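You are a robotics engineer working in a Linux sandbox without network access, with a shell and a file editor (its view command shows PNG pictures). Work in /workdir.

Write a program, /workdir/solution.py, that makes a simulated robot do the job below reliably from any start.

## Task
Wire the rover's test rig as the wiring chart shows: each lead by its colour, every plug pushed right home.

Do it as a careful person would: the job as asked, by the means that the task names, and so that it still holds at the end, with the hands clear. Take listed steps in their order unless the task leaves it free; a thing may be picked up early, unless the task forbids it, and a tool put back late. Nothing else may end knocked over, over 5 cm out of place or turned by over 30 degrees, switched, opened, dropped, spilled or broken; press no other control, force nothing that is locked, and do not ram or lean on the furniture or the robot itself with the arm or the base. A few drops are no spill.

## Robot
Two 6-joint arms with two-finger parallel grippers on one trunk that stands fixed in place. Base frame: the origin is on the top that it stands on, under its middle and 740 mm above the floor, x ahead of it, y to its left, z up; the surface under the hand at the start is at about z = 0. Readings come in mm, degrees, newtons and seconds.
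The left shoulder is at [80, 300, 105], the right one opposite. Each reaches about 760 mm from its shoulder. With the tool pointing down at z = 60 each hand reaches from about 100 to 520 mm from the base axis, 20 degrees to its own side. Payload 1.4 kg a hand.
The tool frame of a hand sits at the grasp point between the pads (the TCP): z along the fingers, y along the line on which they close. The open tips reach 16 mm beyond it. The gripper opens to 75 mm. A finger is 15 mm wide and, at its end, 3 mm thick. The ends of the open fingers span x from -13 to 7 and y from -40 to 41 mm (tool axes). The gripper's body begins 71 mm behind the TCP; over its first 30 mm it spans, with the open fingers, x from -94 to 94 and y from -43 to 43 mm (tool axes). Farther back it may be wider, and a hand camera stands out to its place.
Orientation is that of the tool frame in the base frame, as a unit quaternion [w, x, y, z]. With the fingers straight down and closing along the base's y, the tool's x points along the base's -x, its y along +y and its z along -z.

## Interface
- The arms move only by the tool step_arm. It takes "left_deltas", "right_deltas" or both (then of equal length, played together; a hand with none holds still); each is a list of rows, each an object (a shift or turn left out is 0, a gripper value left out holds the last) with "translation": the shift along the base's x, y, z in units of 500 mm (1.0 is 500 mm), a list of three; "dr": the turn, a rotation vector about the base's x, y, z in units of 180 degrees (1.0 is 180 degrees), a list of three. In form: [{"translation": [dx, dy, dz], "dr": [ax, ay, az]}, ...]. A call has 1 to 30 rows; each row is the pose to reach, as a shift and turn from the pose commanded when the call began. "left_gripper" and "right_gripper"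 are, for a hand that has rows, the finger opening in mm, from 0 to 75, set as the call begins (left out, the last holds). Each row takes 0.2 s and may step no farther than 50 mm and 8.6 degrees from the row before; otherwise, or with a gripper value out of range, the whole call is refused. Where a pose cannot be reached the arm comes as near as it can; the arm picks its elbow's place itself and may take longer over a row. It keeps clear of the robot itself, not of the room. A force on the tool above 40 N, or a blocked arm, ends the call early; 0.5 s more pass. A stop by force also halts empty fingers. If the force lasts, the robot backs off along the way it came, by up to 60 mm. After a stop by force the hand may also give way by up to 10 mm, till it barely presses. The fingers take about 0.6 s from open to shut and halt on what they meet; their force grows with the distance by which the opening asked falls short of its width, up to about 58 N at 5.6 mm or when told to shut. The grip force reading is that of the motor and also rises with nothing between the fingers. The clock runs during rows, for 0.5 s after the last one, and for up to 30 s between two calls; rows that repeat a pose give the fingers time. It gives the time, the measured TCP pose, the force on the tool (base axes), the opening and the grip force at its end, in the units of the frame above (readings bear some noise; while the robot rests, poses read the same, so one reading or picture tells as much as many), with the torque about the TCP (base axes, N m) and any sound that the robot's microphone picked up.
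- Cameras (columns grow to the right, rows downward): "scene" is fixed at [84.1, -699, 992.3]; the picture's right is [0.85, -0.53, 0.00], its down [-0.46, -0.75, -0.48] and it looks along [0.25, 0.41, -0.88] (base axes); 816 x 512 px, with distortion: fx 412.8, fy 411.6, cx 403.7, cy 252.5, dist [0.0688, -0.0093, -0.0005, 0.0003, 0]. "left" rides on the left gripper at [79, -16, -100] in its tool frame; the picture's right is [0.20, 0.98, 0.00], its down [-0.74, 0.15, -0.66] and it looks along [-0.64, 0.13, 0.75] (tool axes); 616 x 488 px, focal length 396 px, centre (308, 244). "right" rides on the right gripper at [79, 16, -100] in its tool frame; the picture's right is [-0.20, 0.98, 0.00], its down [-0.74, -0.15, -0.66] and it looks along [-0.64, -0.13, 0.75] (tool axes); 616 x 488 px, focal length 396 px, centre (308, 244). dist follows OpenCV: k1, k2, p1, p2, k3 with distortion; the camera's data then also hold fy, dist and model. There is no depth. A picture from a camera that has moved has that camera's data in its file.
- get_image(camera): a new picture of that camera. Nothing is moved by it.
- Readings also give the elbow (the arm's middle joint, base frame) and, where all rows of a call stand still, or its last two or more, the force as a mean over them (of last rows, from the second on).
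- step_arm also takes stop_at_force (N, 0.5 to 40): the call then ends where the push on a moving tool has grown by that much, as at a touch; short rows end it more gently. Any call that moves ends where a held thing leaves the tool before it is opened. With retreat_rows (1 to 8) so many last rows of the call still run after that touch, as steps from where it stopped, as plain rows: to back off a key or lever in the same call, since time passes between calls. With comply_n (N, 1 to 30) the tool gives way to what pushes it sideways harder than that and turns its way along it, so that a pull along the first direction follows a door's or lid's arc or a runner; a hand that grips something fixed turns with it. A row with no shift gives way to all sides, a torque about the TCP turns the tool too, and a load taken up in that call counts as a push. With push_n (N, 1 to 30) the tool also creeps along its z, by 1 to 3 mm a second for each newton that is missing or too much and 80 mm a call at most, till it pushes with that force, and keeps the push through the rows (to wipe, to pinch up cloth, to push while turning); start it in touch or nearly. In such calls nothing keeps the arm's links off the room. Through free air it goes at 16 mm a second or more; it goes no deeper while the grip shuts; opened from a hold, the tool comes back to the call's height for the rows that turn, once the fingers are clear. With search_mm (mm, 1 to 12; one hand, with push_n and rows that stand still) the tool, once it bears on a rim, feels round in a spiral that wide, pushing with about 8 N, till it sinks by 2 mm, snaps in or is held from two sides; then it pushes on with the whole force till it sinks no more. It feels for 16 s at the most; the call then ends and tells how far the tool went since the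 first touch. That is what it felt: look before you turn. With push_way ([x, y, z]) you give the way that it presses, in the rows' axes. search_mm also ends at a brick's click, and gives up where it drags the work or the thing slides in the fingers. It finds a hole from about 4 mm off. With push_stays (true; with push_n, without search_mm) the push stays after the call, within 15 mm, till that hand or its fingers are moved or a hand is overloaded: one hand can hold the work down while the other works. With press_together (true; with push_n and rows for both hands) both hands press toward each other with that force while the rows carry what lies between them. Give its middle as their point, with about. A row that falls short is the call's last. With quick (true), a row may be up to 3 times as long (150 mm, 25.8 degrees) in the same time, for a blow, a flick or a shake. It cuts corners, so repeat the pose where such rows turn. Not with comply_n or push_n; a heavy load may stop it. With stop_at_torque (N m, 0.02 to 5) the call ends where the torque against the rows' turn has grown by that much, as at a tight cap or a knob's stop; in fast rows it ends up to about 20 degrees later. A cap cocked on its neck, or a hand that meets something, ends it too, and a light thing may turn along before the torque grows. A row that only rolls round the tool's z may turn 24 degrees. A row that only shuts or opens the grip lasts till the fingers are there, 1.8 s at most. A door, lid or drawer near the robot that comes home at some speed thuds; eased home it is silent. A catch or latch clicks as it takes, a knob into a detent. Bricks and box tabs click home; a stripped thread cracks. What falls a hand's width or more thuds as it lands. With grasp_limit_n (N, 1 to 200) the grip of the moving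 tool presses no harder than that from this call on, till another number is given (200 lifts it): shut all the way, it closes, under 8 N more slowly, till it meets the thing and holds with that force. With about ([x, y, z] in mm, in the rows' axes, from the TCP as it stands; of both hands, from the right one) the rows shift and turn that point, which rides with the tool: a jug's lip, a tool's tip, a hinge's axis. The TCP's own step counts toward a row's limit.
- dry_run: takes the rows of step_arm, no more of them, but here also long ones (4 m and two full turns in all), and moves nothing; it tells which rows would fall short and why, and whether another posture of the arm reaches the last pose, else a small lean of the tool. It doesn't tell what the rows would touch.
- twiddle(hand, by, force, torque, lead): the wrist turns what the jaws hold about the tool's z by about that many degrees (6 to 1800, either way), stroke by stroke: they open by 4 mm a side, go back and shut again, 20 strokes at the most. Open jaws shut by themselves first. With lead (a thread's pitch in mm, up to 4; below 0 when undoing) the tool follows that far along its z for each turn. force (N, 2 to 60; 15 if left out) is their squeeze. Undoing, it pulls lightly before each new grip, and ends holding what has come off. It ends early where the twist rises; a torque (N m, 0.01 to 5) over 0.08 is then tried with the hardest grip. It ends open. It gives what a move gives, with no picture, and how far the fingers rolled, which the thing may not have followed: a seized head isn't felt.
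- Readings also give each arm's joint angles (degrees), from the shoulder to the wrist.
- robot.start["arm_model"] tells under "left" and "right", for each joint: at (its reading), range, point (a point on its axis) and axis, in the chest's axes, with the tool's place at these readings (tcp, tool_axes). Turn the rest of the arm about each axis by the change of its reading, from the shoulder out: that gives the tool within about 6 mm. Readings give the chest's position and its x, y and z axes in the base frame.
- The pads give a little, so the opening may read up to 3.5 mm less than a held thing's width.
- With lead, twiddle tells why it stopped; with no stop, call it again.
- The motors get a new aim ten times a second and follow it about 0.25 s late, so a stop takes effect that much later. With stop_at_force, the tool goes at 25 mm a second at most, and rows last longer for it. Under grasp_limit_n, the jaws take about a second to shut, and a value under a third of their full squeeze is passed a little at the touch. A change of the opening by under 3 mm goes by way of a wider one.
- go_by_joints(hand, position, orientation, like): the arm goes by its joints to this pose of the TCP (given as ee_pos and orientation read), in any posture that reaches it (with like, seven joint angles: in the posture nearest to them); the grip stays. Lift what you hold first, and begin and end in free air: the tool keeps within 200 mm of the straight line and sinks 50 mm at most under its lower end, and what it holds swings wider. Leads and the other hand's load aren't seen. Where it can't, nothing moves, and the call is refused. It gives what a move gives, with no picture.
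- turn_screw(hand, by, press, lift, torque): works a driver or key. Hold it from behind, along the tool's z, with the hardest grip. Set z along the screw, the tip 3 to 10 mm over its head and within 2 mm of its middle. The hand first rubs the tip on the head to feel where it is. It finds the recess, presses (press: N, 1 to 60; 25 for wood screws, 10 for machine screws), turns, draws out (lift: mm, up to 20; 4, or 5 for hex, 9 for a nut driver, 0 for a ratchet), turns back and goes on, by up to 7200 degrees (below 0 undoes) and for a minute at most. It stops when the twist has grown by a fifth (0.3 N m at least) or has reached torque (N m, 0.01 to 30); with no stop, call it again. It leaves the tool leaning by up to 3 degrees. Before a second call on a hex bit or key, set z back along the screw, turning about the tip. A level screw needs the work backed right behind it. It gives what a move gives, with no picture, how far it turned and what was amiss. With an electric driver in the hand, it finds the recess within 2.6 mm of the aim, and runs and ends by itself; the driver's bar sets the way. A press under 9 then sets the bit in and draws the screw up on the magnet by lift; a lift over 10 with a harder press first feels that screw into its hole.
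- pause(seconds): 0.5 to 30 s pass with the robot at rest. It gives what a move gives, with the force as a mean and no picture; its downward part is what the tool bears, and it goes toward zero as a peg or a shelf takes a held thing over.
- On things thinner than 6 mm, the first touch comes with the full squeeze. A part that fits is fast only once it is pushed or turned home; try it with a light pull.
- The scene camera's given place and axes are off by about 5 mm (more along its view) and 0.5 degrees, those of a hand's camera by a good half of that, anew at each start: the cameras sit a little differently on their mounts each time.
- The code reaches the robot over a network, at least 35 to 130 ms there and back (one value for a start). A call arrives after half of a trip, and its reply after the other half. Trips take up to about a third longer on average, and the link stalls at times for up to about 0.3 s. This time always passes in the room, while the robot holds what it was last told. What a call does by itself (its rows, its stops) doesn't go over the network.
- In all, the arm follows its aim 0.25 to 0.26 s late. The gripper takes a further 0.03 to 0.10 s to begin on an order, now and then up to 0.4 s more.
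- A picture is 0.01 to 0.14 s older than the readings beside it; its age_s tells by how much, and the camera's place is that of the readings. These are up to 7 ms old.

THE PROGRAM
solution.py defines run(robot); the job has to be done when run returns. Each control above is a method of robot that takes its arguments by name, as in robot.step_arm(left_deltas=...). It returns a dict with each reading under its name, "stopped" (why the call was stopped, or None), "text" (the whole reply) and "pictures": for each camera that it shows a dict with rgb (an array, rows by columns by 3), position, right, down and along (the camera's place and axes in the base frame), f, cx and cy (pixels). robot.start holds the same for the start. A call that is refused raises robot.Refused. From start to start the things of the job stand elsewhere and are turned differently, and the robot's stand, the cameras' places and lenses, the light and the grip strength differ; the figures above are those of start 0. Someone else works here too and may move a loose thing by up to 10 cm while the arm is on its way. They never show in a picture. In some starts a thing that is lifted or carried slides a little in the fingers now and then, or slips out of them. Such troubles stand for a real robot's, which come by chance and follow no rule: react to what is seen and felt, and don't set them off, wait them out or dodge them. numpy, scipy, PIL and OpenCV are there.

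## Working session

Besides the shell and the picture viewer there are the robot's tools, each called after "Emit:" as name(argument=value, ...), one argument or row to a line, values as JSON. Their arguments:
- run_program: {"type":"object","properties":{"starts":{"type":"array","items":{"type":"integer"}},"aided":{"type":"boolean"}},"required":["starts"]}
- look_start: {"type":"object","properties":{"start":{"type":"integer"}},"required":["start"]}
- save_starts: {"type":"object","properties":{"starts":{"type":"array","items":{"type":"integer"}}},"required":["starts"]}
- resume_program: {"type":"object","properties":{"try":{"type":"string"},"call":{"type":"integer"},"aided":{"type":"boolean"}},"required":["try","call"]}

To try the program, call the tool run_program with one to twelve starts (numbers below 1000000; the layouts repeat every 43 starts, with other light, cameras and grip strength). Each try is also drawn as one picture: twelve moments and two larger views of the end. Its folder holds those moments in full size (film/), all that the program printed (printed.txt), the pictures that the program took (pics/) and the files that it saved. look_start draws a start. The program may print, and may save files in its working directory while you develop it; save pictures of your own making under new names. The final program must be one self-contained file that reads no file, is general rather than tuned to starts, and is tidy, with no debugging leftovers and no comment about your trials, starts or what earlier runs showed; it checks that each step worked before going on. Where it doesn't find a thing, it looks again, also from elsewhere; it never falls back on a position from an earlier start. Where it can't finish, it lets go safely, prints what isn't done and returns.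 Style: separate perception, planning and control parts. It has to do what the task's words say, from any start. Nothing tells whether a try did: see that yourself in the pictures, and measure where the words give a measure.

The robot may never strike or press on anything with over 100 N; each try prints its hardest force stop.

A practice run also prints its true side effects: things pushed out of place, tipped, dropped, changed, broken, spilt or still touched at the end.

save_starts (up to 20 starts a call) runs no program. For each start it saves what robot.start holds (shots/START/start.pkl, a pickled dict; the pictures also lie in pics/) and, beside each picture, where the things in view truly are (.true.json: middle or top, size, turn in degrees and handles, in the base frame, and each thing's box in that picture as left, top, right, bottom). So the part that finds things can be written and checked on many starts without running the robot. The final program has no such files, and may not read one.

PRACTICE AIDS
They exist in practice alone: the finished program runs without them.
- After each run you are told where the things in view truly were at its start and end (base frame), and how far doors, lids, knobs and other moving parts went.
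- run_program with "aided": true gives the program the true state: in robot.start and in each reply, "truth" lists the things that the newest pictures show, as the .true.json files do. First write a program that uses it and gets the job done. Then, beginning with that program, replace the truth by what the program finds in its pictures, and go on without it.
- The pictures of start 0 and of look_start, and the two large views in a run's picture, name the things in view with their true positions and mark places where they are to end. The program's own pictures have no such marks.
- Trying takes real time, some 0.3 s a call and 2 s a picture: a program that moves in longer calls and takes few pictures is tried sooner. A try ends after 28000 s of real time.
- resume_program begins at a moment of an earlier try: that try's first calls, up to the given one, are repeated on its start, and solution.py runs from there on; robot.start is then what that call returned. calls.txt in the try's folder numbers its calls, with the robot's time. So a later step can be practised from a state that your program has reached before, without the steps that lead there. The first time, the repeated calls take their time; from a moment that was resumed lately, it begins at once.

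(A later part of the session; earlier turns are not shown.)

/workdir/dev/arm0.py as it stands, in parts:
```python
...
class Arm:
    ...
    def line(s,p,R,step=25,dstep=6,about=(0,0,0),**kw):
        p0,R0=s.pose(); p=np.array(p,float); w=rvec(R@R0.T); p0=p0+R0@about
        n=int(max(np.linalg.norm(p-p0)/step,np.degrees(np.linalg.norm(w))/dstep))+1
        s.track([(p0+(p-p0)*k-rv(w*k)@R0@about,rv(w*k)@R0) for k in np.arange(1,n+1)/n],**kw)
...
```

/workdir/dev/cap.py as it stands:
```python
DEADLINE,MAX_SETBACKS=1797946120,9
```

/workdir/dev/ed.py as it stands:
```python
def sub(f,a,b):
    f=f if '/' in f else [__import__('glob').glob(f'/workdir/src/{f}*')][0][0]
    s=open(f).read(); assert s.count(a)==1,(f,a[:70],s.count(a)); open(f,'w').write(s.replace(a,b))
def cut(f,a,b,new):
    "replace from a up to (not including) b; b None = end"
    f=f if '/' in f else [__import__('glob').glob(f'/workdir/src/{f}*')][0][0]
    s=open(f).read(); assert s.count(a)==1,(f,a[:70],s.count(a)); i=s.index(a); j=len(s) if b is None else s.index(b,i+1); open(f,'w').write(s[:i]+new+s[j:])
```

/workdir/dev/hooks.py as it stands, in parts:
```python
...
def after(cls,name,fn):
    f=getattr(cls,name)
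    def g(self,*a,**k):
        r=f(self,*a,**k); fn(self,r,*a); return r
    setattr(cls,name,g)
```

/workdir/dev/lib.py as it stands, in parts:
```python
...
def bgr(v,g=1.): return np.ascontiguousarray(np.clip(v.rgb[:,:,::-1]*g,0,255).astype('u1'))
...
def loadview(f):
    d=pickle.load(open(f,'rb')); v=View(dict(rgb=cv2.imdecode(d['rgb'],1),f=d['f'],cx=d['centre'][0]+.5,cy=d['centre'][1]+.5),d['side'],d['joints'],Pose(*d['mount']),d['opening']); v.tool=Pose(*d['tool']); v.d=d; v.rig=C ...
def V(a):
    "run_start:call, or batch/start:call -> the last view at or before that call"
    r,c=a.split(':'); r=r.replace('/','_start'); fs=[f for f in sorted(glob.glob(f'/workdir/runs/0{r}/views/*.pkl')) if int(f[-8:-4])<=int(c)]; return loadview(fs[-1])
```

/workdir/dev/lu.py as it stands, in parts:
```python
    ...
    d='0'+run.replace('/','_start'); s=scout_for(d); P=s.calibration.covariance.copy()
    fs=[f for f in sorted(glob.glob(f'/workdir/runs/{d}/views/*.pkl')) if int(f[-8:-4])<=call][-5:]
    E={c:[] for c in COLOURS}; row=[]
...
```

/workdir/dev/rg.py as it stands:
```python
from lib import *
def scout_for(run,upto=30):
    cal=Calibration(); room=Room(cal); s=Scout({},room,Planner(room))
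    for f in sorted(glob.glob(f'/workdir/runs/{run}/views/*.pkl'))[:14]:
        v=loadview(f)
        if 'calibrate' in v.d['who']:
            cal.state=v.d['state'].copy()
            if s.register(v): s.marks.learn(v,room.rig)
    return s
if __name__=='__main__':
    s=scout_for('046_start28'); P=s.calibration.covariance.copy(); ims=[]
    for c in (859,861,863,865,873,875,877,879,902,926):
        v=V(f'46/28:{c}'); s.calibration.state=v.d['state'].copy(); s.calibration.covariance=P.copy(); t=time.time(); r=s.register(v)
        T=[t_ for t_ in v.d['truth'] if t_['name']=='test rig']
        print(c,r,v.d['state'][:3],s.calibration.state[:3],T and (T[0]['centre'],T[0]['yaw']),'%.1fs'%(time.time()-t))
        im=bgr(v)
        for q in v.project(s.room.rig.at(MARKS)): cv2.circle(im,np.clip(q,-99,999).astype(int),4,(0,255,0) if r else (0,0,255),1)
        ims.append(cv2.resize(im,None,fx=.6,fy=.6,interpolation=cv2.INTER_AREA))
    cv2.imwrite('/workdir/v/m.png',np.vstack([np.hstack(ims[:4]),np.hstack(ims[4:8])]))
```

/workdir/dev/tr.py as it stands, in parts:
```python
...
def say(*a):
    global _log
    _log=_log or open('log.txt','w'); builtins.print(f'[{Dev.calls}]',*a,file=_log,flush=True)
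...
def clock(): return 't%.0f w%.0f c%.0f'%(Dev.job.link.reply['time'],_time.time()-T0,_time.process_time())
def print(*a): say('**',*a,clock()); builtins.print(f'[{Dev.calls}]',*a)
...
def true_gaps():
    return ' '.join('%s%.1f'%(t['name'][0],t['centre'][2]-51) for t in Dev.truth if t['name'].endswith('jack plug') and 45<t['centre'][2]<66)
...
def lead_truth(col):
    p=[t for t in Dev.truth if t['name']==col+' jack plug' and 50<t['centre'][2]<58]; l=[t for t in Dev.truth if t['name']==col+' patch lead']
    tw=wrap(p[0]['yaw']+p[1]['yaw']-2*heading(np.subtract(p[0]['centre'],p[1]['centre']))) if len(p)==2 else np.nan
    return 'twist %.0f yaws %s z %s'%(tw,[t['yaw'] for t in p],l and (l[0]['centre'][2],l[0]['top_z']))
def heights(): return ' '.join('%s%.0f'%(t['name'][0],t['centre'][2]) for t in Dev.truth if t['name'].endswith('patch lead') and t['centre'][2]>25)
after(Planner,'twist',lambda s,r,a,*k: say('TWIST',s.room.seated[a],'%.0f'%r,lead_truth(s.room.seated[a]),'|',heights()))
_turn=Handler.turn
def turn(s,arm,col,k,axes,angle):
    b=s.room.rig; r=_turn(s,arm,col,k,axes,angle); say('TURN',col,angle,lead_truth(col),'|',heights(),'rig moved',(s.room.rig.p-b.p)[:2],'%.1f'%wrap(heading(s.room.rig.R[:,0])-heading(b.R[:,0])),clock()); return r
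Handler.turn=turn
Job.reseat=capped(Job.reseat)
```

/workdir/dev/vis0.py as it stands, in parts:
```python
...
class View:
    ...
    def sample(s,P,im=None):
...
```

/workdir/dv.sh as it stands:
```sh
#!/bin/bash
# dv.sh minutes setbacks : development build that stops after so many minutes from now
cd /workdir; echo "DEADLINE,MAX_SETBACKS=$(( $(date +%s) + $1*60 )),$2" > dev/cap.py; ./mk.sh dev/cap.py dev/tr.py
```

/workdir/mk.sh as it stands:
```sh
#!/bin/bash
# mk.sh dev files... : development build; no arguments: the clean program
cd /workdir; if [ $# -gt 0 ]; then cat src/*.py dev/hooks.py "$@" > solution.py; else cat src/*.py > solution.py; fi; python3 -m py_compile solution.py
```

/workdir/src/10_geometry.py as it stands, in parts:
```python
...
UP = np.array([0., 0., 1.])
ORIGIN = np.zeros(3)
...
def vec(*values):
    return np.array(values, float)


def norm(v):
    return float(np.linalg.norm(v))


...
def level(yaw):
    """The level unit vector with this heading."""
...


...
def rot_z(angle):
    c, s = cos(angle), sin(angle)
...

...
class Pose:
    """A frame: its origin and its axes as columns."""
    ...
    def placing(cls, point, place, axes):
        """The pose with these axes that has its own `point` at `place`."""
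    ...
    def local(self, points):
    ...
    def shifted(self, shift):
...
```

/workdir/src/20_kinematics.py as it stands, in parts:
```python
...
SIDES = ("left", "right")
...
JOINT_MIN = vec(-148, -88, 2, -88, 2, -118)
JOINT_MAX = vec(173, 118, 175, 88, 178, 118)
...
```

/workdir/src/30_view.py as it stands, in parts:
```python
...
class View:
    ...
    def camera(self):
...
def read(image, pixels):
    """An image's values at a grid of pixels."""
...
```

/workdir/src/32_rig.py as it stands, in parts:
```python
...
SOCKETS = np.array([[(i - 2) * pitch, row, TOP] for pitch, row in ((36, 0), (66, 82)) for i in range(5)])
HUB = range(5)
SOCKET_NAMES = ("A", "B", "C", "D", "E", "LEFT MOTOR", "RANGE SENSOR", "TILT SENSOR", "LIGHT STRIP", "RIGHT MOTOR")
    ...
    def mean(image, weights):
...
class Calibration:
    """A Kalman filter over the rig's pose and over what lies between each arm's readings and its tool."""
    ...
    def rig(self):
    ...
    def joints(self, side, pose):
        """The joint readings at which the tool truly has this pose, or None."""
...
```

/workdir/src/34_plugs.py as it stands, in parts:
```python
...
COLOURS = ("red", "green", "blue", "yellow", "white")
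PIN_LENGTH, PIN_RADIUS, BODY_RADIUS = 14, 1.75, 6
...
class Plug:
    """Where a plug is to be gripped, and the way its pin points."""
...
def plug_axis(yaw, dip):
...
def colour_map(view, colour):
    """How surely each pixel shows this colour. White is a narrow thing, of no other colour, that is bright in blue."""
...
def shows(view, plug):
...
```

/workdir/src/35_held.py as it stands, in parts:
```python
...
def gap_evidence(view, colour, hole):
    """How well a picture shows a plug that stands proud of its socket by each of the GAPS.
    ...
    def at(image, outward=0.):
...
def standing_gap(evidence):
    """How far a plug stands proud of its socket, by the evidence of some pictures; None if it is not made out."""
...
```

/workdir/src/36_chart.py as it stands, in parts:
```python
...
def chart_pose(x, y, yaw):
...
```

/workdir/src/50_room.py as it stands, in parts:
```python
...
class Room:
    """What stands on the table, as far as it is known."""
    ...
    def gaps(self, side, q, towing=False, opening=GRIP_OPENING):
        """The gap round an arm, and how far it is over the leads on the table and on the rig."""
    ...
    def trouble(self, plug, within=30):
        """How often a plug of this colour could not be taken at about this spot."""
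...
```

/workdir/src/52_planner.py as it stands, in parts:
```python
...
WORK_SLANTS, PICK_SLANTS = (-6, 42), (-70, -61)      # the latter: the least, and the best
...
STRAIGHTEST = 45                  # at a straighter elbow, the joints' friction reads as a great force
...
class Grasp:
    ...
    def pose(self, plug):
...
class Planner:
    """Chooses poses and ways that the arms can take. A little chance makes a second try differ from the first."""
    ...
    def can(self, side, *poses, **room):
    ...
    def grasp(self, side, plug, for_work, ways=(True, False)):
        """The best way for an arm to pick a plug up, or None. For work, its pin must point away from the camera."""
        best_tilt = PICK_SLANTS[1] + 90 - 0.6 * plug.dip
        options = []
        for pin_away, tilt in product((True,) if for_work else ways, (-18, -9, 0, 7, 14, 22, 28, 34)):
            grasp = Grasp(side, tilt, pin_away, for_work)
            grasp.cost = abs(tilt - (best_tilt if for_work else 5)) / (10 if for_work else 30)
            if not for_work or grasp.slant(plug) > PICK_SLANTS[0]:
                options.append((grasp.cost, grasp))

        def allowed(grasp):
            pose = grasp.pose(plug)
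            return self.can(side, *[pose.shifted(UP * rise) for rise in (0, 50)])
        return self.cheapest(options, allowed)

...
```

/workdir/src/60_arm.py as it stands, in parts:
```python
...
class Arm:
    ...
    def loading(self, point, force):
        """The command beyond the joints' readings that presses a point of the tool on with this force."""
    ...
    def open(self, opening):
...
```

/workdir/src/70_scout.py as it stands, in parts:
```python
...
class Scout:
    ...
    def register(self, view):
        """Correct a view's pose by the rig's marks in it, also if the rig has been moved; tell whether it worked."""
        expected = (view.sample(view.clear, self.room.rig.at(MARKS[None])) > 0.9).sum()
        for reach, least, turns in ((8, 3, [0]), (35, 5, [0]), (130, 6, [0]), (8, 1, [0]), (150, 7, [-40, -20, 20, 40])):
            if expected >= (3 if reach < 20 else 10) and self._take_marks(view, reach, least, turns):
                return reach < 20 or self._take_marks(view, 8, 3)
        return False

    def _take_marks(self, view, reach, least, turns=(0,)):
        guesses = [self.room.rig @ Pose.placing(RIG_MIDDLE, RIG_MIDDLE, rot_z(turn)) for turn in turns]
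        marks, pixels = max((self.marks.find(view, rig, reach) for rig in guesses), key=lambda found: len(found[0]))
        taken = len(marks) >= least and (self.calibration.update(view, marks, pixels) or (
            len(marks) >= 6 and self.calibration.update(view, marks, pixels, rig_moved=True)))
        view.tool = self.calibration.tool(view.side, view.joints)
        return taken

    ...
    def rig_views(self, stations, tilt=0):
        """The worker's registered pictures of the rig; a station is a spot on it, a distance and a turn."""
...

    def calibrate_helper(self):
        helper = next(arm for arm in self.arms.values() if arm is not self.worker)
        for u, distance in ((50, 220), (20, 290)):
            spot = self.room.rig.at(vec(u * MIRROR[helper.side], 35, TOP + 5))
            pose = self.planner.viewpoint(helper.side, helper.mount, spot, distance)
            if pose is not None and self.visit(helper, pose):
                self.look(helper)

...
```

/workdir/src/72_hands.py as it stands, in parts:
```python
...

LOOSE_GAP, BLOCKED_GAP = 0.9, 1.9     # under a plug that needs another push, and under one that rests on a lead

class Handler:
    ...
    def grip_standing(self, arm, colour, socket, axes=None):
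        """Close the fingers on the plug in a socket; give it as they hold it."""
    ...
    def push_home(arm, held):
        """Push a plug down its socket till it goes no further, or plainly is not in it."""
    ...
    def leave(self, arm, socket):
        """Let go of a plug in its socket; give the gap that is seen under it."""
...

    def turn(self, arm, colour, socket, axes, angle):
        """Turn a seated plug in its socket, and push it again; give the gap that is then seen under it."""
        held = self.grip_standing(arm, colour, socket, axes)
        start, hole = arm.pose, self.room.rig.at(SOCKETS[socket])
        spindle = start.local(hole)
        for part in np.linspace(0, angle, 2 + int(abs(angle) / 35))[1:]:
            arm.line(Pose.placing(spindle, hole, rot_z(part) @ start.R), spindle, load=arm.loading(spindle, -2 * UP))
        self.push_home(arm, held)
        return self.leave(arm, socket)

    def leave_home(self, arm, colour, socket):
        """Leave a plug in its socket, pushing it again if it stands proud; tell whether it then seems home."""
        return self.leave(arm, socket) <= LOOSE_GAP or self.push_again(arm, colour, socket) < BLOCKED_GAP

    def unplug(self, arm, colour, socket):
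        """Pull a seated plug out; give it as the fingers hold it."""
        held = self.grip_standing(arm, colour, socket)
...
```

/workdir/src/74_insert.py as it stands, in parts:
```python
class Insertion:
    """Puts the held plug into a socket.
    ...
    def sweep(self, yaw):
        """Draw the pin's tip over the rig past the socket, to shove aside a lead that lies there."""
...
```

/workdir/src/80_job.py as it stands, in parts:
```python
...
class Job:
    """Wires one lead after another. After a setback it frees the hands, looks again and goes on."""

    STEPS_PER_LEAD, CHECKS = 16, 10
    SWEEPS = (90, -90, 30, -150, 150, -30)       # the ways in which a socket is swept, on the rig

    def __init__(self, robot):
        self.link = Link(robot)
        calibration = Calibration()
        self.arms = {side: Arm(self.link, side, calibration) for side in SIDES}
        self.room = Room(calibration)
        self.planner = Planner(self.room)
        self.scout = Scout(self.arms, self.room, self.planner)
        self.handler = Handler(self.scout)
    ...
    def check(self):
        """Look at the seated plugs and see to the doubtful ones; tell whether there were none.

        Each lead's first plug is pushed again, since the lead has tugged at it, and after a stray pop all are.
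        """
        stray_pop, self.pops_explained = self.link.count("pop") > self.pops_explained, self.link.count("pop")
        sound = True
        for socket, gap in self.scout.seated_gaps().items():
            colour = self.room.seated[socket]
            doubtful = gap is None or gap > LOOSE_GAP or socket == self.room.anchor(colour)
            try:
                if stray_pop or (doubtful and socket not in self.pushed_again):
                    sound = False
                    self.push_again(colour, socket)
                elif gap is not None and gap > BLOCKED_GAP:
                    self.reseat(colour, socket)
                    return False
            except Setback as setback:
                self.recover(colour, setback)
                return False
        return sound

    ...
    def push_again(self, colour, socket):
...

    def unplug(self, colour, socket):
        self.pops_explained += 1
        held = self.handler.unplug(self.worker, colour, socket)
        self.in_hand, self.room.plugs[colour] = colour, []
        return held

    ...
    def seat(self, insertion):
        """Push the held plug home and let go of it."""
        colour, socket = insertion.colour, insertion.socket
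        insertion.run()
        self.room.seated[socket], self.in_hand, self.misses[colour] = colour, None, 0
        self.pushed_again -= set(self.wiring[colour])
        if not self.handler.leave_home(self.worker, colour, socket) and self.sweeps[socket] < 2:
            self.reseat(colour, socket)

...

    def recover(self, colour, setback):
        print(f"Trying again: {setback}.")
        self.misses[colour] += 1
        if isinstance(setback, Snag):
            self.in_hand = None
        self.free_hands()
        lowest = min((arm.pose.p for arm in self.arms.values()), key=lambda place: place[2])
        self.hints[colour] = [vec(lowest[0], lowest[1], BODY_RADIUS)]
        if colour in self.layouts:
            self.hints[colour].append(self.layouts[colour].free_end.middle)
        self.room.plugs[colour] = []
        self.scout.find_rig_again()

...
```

View /workdir/v/m.png

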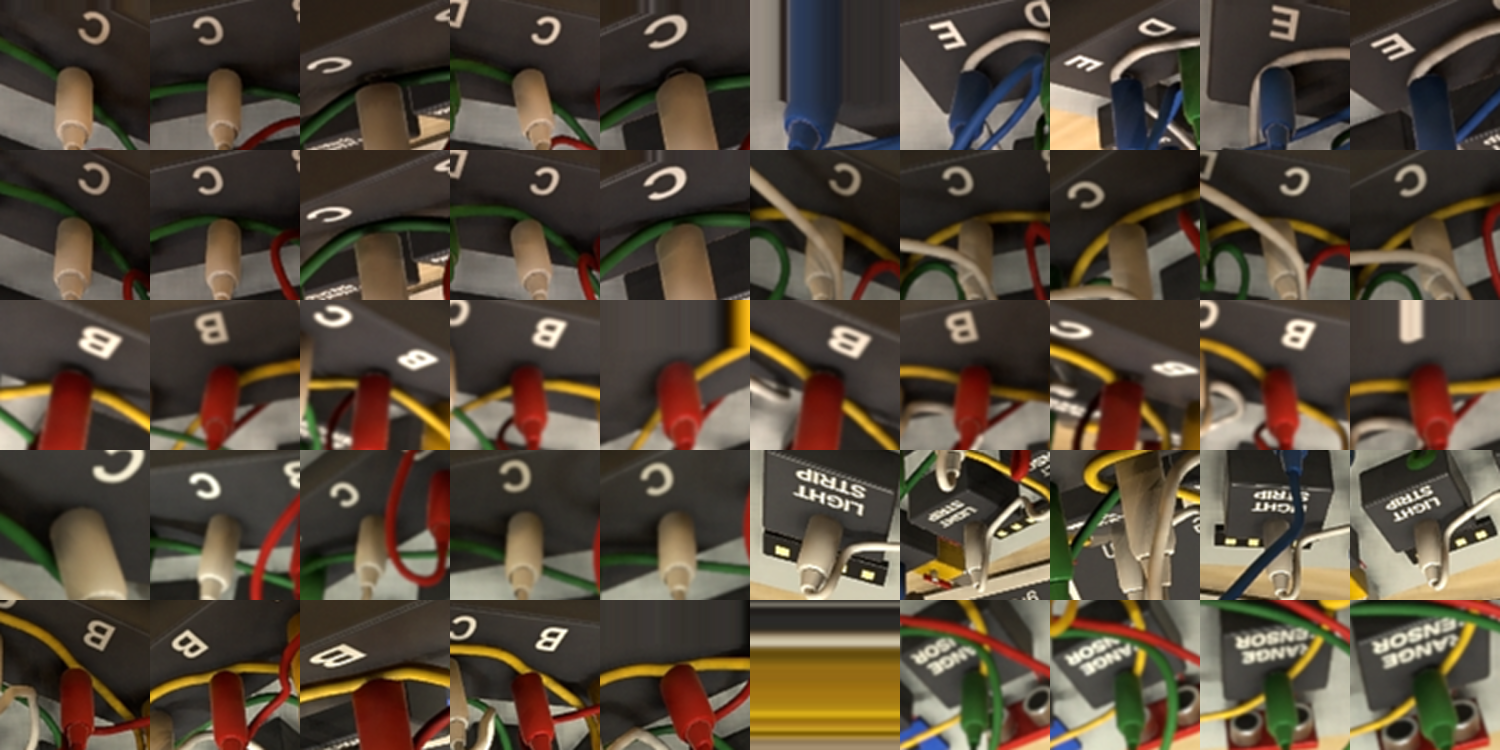

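```bash
cd /workdir/dev && export OMP_NUM_THREADS=1 && cat > e47d.py <<'E'
from ed import *
s=open('/workdir/src/35_held.py').read()
s+='''

def lead_at_foot(views, colours, hole):
    """Which of these colours shows in all pictures round the foot of a seated plug, or None."""
    ring = hole + np.array([[level(yaw) * radius + UP * 1.7 for yaw in range(0, 360, 10)] for radius in range(7, 15, 2)])
    seen, shown = np.full(ring.shape[:2], 0.5), {colour: 0. for colour in colours}
    for view in views:
        sight = view.camera.p - ring
        past_plug = np.linalg.norm((ring - hole + np.multiply.outer(np.arange(0, 33, 4), sight / sight[..., 2:]))[..., :2],
                                   axis=-1).min(axis=0) > BODY_RADIUS + 0.5
        seen += past_plug * view.sample(view.clear, ring)
        for colour in colours:
            shown[colour] += past_plug * view.sample(colour_map(view, colour), ring)
    shares = {colour: np.mean((shown[colour] / seen) ** 2) for colour in colours}
    return max((colour for colour in colours if shares[colour] > 0.025), key=shares.get, default=None)


'''
open('/workdir/src/35_held.py','w').write(s)
sub('70','''    def calibrate_helper''','''    def look_under(self, socket):
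        """The gap under a seated plug as it is seen from close by, and the lead that lies at its foot.

        White cannot be told from the labels, so it is suspected where no other colour shows.
        """
        (u, v, _), colour = SOCKETS[socket], self.room.seated[socket]
        views = list(self.rig_views([(u, v + 15, 165, turn) for turn in (-35, 0, 35)], 20))
        hole, others = self.room.rig.at(SOCKETS[socket]), set(self.room.seated.values()) - {colour}
        lead = lead_at_foot(views, others - {"white"}, hole) or ("white" if "white" in others else None)
        return standing_gap([gap_evidence(view, colour, hole) for view in views]), lead

    def calibrate_helper''')
sub('72','LOOSE_GAP, BLOCKED_GAP = 0.9, 1.9 ','LOOSE_GAP, BLOCKED_GAP = 0.9, 1.7 ')
cut('72','    def leave_home','    def unplug','''    def leave_home(self, arm, colour, socket):
        """Leave a plug in its socket, pushing it again if it stands proud; give the gap that remains."""
        gap = self.leave(arm, socket)
        return self.push_again(arm, colour, socket) if gap > LOOSE_GAP else gap

''')
cut('72','    def turn(self','    def leave_home','''    def turn(self, arm, colour, socket, angle):
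        """Turn a seated plug in its socket by as much of an angle as there is room for, and push it again."""
        stroke = self.planner.stroke(arm.side, socket, angle)
        if stroke is None:
            return
        axes, angle = stroke
        held = self.grip_standing(arm, colour, socket, axes)
        start, hole = arm.pose, self.room.rig.at(SOCKETS[socket])
        spindle = start.local(hole)
        for part in np.linspace(0, angle, 2 + int(abs(angle) / 35))[1:]:
            arm.line(Pose.placing(spindle, hole, rot_z(part) @ start.R), spindle, load=arm.loading(spindle, -2 * UP))
        self.push_home(arm, held)
        self.leave(arm, socket)

''')
sub('80','''                elif gap is not None and gap > BLOCKED_GAP:
                    self.reseat(colour, socket)
                    return False''','''                elif gap is not None and self.unblock(colour, socket, gap):
                    return False''')
cut('80','        if not self.handler.leave_home(','    def recover','''        gap = self.handler.leave_home(self.worker, colour, socket)
        if self.sweeps[socket] < 2:
            self.unblock(colour, socket, gap)

    def unblock(self, colour, socket, gap):
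        """Look closely at a plug that keeps a gap, and put it in anew if it rests on a lead; tell whether it did."""
        if gap < BLOCKED_GAP - 0.3:
            return False
        close_gap, lead = self.scout.look_under(socket)
        if (gap + (gap if close_gap is None else close_gap)) / 2 < BLOCKED_GAP:
            return False
        if lead is not None and self.sweeps[socket] < 3:
            self.swing_away(lead, socket)
        self.reseat(colour, socket)
        return True

    def swing_away(self, lead, socket):
        """Turn a lead's plug in the same row, so that the lead strains away from a socket, to between the rows."""
        own = self.wiring[lead][socket not in HUB]
        if own in self.room.seated:
            way = np.sign(SOCKETS[socket, 0] - SOCKETS[own, 0]) * (1 if socket in HUB else -1)
            self.handler.turn(self.worker, lead, own, way * self.SWING)

    def reseat(self, colour, socket):
        """Put a plug in anew, after sweeping its socket clear, each time another way."""
        way = self.SWEEPS[self.sweeps[socket] % len(self.SWEEPS)] * (1 if socket in HUB else -1)
        self.sweeps[socket] += 1
        insertion = Insertion(self.handler, self.worker, colour, socket, self.unplug(colour, socket))
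        insertion.sweep(way)
        self.seat(insertion)

''')
sub('80','''    SWEEPS = (90, -90, 30, -150, 150, -30)       # the ways in which a socket is swept, on the rig
''','''    SWING = 110                                  # a plug is turned so far to swing its lead away
    SWEEPS = (90, 60, -90, 120, -150, -30)       # the ways in which a hub's socket is swept, on the rig
''')
f='/workdir/dev/tr.py'
cut(f,"after(Planner,'twist'","Job.reseat=capped",'''after(Job,'second_end',lambda s,r,c: say('WIRED',c,lead_truth(c),'|',heights()))
after(Scout,'look_under',lambda s,r,k: say('UNDER',SOCKET_NAMES[k],r,'true',true_gaps()))
after(Planner,'stroke',lambda s,r,*a: say('  stroke',a,r and r[1]))
after(Handler,'turn',lambda s,r,arm,col,k,angle: say('TURN',col,angle,lead_truth(col),'|',heights(),clock()))
after(Scout,'_lock_on',lambda s,r,v,n: say('lock',n,r,s.room.rig.p))
''')
E
python3 e47d.py; cd ..; tail -c 300 src/35_held.py; head -3 src/36_chart.py; grep -n "def wiring_of" -A14 src/36_chart.py; ./lg.sh 046_start1 170 | awk -F'[][]' '$2>=330 && $2<=520' | grep -v "aim\|approach" | head -40
```

```text
     for colour in colours:
            shown[colour] += past_plug * view.sample(colour_map(view, colour), ring)
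    shares = {colour: np.mean((shown[colour] / seen) ** 2) for colour in colours}
    return max((colour for colour in colours if shares[colour] > 0.025), key=shares.get, default=None)


# ======================================================================================
# Perception: the chart
# ======================================================================================
50:def wiring_of(votes, lead):
51-    """For each colour, the hub's socket and the device's socket, if one colour leads by so many votes at each dot."""
52-    ranked, colours = np.sort(votes, axis=1), votes.argmax(axis=1).tolist()
53-    if (ranked[:, -1] - ranked[:, -2]).min() < lead or len(set(colours[:5])) < 5 or len(set(colours[5:])) < 5:
54-        return None
55-    return {colour: (colours.index(i), colours.index(i, 5)) for i, colour in enumerate(COLOURS)}
56-
57-
[344] sits True slant 2.4 s 14.3 x 6.4 y -0.2 sc 0.89
[346] (not registered)
[348] (not registered)
[350] (not registered)
[352] (not registered)
[352] ** Trying again: socket RANGE SENSOR could not be made out t506 w966 c43
[354] > put_down left L(D end [234 30] land [297 91])
[362] search [green[235 -30 7] rig[189 120] y-25 d16 s0.74]
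[362] > rearrange green[235 -30 7] rig[189 120] y-25 d16 s0.74 3
[362] > lay_out_anew green 3
[362] > unplug left green 3
[370] grip 0.1 32.4 at [182.9 156 54.5]
[370] ** Trying again: the green plug has left socket D t542 w1016 c47
[386] (not registered)
[399] search [green[242 -38 -2] rig[193 129] y-18 d1 s0.69]
[399] ** Trying again: neither arm reaches the green lead t587 w1072 c49
[425] search [green[248 -37 -2] rig[194 130] y-18 d1 s0.68]
[425] ** Trying again: neither arm reaches the green lead t628 w1119 c52
[494] search []
[494] ** Trying again: the green lead was not found t750 w1257 c60
```

```bash
cd /workdir/dev && export OMP_NUM_THREADS=1 && grep -h "^\[[0-9]*\] chart" ../runs/046_start1/log.txt && cat > un.py <<'E'
from lib import *
v=V('46/1:399'); cal=Calibration(); cal.state=v.d['state'].copy(); room=Room(cal); P=Planner(room); room.seated={0:'yellow',7:'yellow'}
print(cal.state[:3],[ (t['name'],t['centre'],t['yaw']) for t in v.d['truth'] if t['name'] in('test rig','green jack plug') or 'chart' in t['name']])
import re
l=[l for l in open('/workdir/runs/046_start1/log.txt') if '] chart' in l][0]; x,y,_,h=map(float,re.findall(r'-?\d+\.?\d*',l.split('chart')[1])[:4]); room.chart=chart_pose(x,y,h)
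p=Plug('green',vec(242,-38,6),plug_axis(-18,1))
for side in SIDES:
  for away in (True,False):
    out=[]
    for tilt in (-18,-9,0,7,14,22,28,34):
        g=Grasp(side,tilt,away,False); r=[]
        for rise in (0,50):
            q=cal.joints(side,g.pose(p).shifted(UP*rise))
            r.append('-' if q is None else 'lim' if min((q - JOINT_MIN).min(), (JOINT_MAX - q).min()) < 3.5 or q[2] < STRAIGHTEST else '%.0f'%room.gaps(side,q)[0])
        out.append('/'.join(r))
    print(side,away,out)
cv2.imwrite('/workdir/v/m.png',np.hstack([bgr(V('46/1:362')),bgr(V('46/1:386'))]))
E
python3 un.py
```

```text
[28] chart [518.  177.1   1. ] -90 {'red': (1, 5), 'green': (3, 6), 'blue': (4, 9), 'yellow': (0, 7), 'white': (2, 8)}
[ 197.57  190.09 -112.82] [('green jack plug', [230.0, -27.0, 9.0], 19.0), ('green jack plug', [271.0, 176.0, 46.0], -73.0), ('test rig', [239.0, 167.0, 22.0], -111.0)]
left True ['lim/lim', '-3/lim', '-1/22', '-0/22', '0/22', '0/22', '0/22', '0/21']
left False ['lim/lim', 'lim/lim', 'lim/lim', 'lim/lim', 'lim/lim', 'lim/lim', 'lim/lim', 'lim/lim']
right True ['-3/20', '-3/22', '-1/22', '-0/22', '0/22', '0/22', '0/22', '0/22']
right False ['1/22', '1/22', '1/22', '1/22', '1/22', '0/22', 'lim/lim', 'lim/lim']
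```

View /workdir/v/m.png

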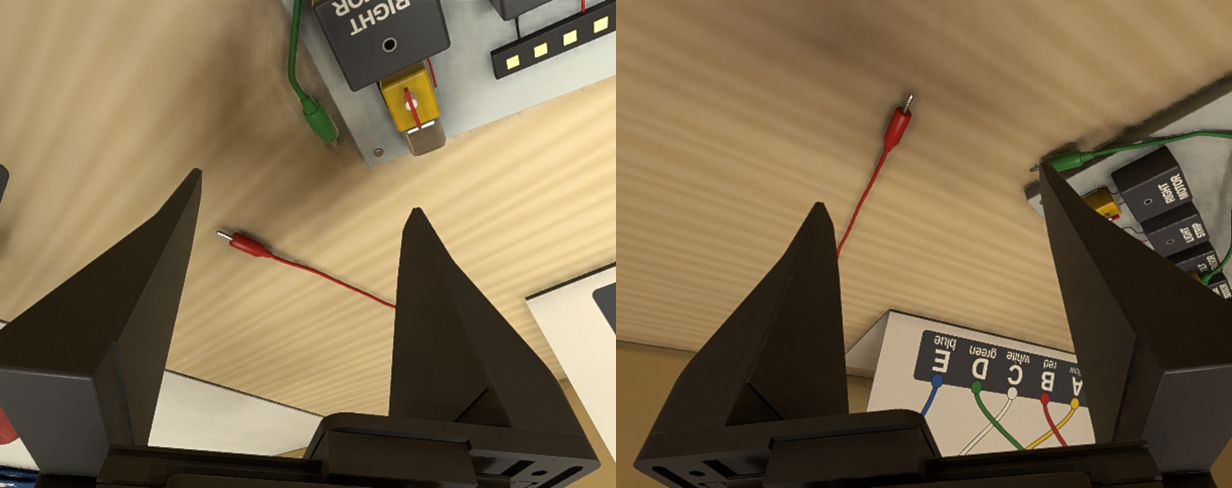

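```bash
cd /workdir/dev && export OMP_NUM_THREADS=1 && cat > e47e.py <<'E'
from ed import *
sub('52','''            return self.can(side, *[pose.shifted(UP * rise) for rise in (0, 50)])
''','''            return self.can(side, *[pose.shifted(UP * rise) for rise in (0, 50)], gap=gap)
''')
sub('52','''        """The best way for an arm to pick a plug up, or None. For work, its pin must point away from the camera."""
        best_tilt = PICK_SLANTS[1] + 90 - 0.6 * plug.dip
''','''        """The best way for an arm to pick a plug up, or None. For work, its pin must point away from the camera.

        A plug that has given trouble is taken with less room round the fingers.
        """
        best_tilt, gap = PICK_SLANTS[1] + 90 - 0.6 * plug.dip, 2 - 3 * min(self.room.trouble(plug), 2)
''')
E
python3 e47e.py; cd ..; grep -h "Every lead" runs/04[3-6]_*/log.txt | grep -o " t[0-9]*" | tr -d 't' | sort -n | tr '\n' ' '; ./mk.sh; python3 dev/lint.py; cat dev/smoke.py | head -30; cat > dev/lu2.py <<'E'
from lib import *
from rg import scout_for
for run,call,k in (('46/16',1193,2),('46/15',1282,2),('44/16',1432,4),('44/15',1174,6)):
    d='0'+run.replace('/','_start'); s=scout_for(d); P=s.calibration.covariance.copy(); vs=[]
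    for f in [f for f in sorted(glob.glob(f'/workdir/runs/{d}/views/*.pkl')) if int(f[-8:-4])<=call][-3:]:
        v=loadview(f); s.calibration.state=v.d['state'].copy(); s.calibration.covariance=P.copy()
        if s.register(v): vs.append(v)
    own={2:'white',4:'blue',6:'green'}[k]
    print(run,lead_at_foot(vs,set(COLOURS)-{own,'white'},s.room.rig.at(SOCKETS[k])),lead_at_foot([],{'red'},ORIGIN),lead_at_foot(vs,set(),ORIGIN))
E
cd dev; python3 lu2.py
```

```text
                                   1412  1432  1612  1613  1702  1705  1752  1769  1793  1832  1947  2057  2070  2086  2129  2179  2299 undefined set()
unused []
attrs {'as_rotvec', 'multivariate_normal', 'Refused', 'from_quat', 'as_matrix', 'from_matrix', 'default_rng'}
long [786, 790, 1568] 2501
# smoke.py seed : runs solution.py against a fake robot with random outcomes, to catch exceptions
import sys,os,pickle,random,numpy as np,glob
os.makedirs('/tmp/smoke',exist_ok=True); src=open('/workdir/solution.py').read(); start=pickle.load(open('/workdir/shots/0/start.pkl','rb')); os.chdir('/tmp/smoke')
G={'__name__':'sol'}; import types; m=types.ModuleType('sol'); sys.modules['sol']=m; G=m.__dict__
head,_,tail=src.partition('# ---------------------------------------------------------------- development hooks')
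exec(compile(head,'solution.py','exec'),G); globals().update({k:v for k,v in G.items() if not k.startswith('__')})
R=random.Random(int(sys.argv[1])); P=float(sys.argv[2]) if len(sys.argv)>2 else .1
class Fake:
    class Refused(Exception): pass
    def __init__(s):
        s.start=start; s.pose={k:tool_reading(start,k) for k in SIDES}; s.w=dict(left=75,right=75); s.f=0; s.t=0
        s.mount={k:s.pose[k].inverse()@camera_reading(start['pictures'][k]) for k in SIDES}
    def reply(s,text=''):
        d=dict(time=s.t,text=text,stopped='force' if R.random()<P/60 and s.t>9 else None)
        for k in SIDES:
            x,y,z,w=Rotation.from_matrix(s.pose[k].R).as_quat(); d.update({k+'_ee_pos':list(s.pose[k].p),k+'_orientation':[w,x,y,z],k+'_gripper_width':s.w[k],k+'_finger_force':s.f,k+'_contact_force':[0,0,0]})
        return d
    def go_by_joints(s,**a): return s.reply()
    def step_arm(s,**a):
        for k in SIDES:
            if k+'_deltas' in a:
                r=a[k+'_deltas'][-1]; s.t+=.5+.2*len(a[k+'_deltas']); s.pose[k]=Pose(s.pose[k].p+np.array(r['translation'])*500,rot(np.array(r['dr'])*180)@s.pose[k].R)
                if k+'_gripper' in a: s.w[k]=a[k+'_gripper'] or (11 if R.random()>P/2 else 0)
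        s.f=5 if a.get('grasp_limit_n')==1 else s.f
        return s.reply(R.choice(['heard: snap']*10+['']*10+['heard: pop']*(R.random()<.02)))
    def get_image(s,camera):
        c=s.pose[camera]@s.mount[camera]; return dict(text='',pictures={camera:dict(start['pictures'][camera],position=c.p,right=c.R[:,0],down=c.R[:,1],along=c.R[:,2])})
LEADS=dict(green=((201,-521),(507,-543)),red=((360,-459),(650,-558)),white=((306,152),(610,119)),yellow=((135,84),(429,170)),blue=((301,274),(606,262)))
def find_plugs(view,colour,is_open,tethered):
    job=JOB[0]; is_open(vec(300,0,6))
46/16 green None None
46/15 red None None
44/16 None None None
44/15 yellow None None
```

```bash
cd /workdir/dev && export OMP_NUM_THREADS=1 && cat > e47f.py <<'E'
from ed import *
cut('35','    ring = hole + np.array','    shares = {','''    ring = np.array([[level(yaw) * radius + UP * 1.7 for yaw in range(0, 360, 10)] for radius in range(7, 15, 2)])
    seen, shown = np.full(ring.shape[:2], 0.5), dict.fromkeys(colours, 0.)
    for view in views:
        sight = view.camera.p - hole - ring
        rays = ring + np.multiply.outer(np.arange(0, 33, 4), sight / sight[..., 2:])
        past_plug = np.linalg.norm(rays[..., :2], axis=-1).min(axis=0) > BODY_RADIUS + 0.5
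        seen += past_plug * view.sample(view.clear, hole + ring)
        for colour in colours:
            shown[colour] += past_plug * view.sample(colour_map(view, colour), hole + ring)
''')
sub('70','''        for reach, least, turns in ((8, 3, [0]), (35, 5, [0]), (130, 6, [0]), (8, 1, [0]), (150, 7, [-40, -20, 20, 40])):
            if expected >= (3 if reach < 20 else 10) and self._take_marks(view, reach, least, turns):''','''        for reach, *search in ((8, 3), (35, 5), (130, 6), (8, 1), (150, 7, (-40, -20, 20, 40))):
            if expected >= (3 if reach < 20 else 10) and self._take_marks(view, reach, *search):''')
sub('70','''    def _take_marks(self, view, reach, least, turns=(0,)):
''','''    def _take_marks(self, view, reach, least, turns=(0,)):
        """Calibrate on at least so many marks, sought within reach of the rig as it stands or is turned."""
''')
E
python3 e47f.py; python3 lu2.py; cd ..; ./mk.sh; python3 dev/lint.py; sed -n 30,80p dev/smoke.py
```

```text
46/16 green None None
46/15 red None None
44/16 None None None
44/15 yellow None None
undefined set()
unused []
attrs {'as_rotvec', 'Refused', 'from_matrix', 'as_matrix', 'from_quat', 'multivariate_normal', 'default_rng'}
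long [] 2502
    job=JOB[0]; is_open(vec(300,0,6))
    if R.random()<P: return []
    if tethered:
        e=job.layouts[colour].free_end; return [Plug(colour,e.middle,level(e.yaw+(R.random()<P*2)*R.choice([-120,120])),.8)]
    if job.room.plugs[colour]: return job.room.plugs[colour]
    a,b=[vec(*p,6) for p in LEADS[colour]]; return [Plug(colour,a,unit(a-b),.8),Plug(colour,b,unit(b-a),.8)]
JOB=[]; ji=Job.__init__
def init(s,r): JOB.append(s); ji(s,r)
Job.__init__=init
def take(s,view,reach,least):
    s.calibration.guess_rig(Pose(vec(260,-190,0),rot_z(-80))); return R.random()>P
Scout._take_marks=take; RigMarks.learn=lambda *a:None
G.update(find_plugs=find_plugs,measure_mount=lambda v:v.mount,find_chart=lambda v,g:g,dot_votes=lambda v,c:np.eye(5)[[3,0,4,1,2,0,1,3,4,2]],
  fit_plug=lambda v,p,t:p,fit_held=lambda v,c,p,d,s=0:Plug(c,vec(5,0,10),rot_y(15)@UP,.3 if R.random()<P/2 else .8),gap_evidence=lambda *a:0,standing_gap=lambda *a:R.choice([None,1.5,3.]) if R.random()<P*2 else 0.)
low=Insertion._lower
def lower(s,tip,floor):
    low(s,tip,floor+6); return R.random()<.4
Insertion._lower=lower
if tail: exec(compile('\n'*head.count('\n')+tail,'solution.py','exec'),G); G['MAX_SETBACKS']=99; G['pickle']=types.SimpleNamespace(dump=lambda *a:0)
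f=Fake(); G['run'](f); print('END',f.t)
```

```bash
cd /workdir && export OMP_NUM_THREADS=1 && sed -i 's/def take(s,view,reach,least):/def take(s,view,reach,least,turns=0):/; s/s.calibration.guess_rig(/s.calibration.start_over(/; s/fit_held=lambda v,c,p,d,s=0:/fit_held=lambda v,c,p,d,s=0,sl=0:/' dev/smoke.py && ./dv.sh 85 14 && (time timeout 280 python3 dev/smoke.py 1 .12 2>&1 | tail -8; grep -c "" /tmp/smoke/log.txt; grep "UNDER\|TURN\|stroke\|lock" /tmp/smoke/log.txt | head)
```

```text
[1963] Trying again: the yellow plug is not where it was seen.
[2309] Trying again: the red plug would not go into socket LEFT MOTOR.
[2461] Trying again: the green plug has left socket D.
[2593] Trying again: the green plug has left socket RANGE SENSOR.
[2611] Trying again: the fingers did not close on the green plug alone.
[2867] Trying again: the right arm was stopped: force.
[2882] Every lead is wired as the chart shows.
END 3618.800000000001
1954
[9] lock 6 False [ 260. -190.    0.]
[12] lock 6 False [ 260. -190.    0.]
[15] lock 6 True [ 260. -190.    0.]
[17] lock 8 True [ 260. -190.    0.]
[1397] UNDER D (0.0, 'white') true 
[1490] UNDER TILT SENSOR (0.0, 'white') true 
[1496] UNDER D (0.0, 'white') true 
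[1498] UNDER LEFT MOTOR (0.0, 'green') true 
[2186] UNDER LEFT MOTOR (None, 'green') true 
[2186]   stroke ('right', 6, np.float64(110.0)) 110.0
real	1m16.823s
user	1m14.746s
sys	0m2.064s
```

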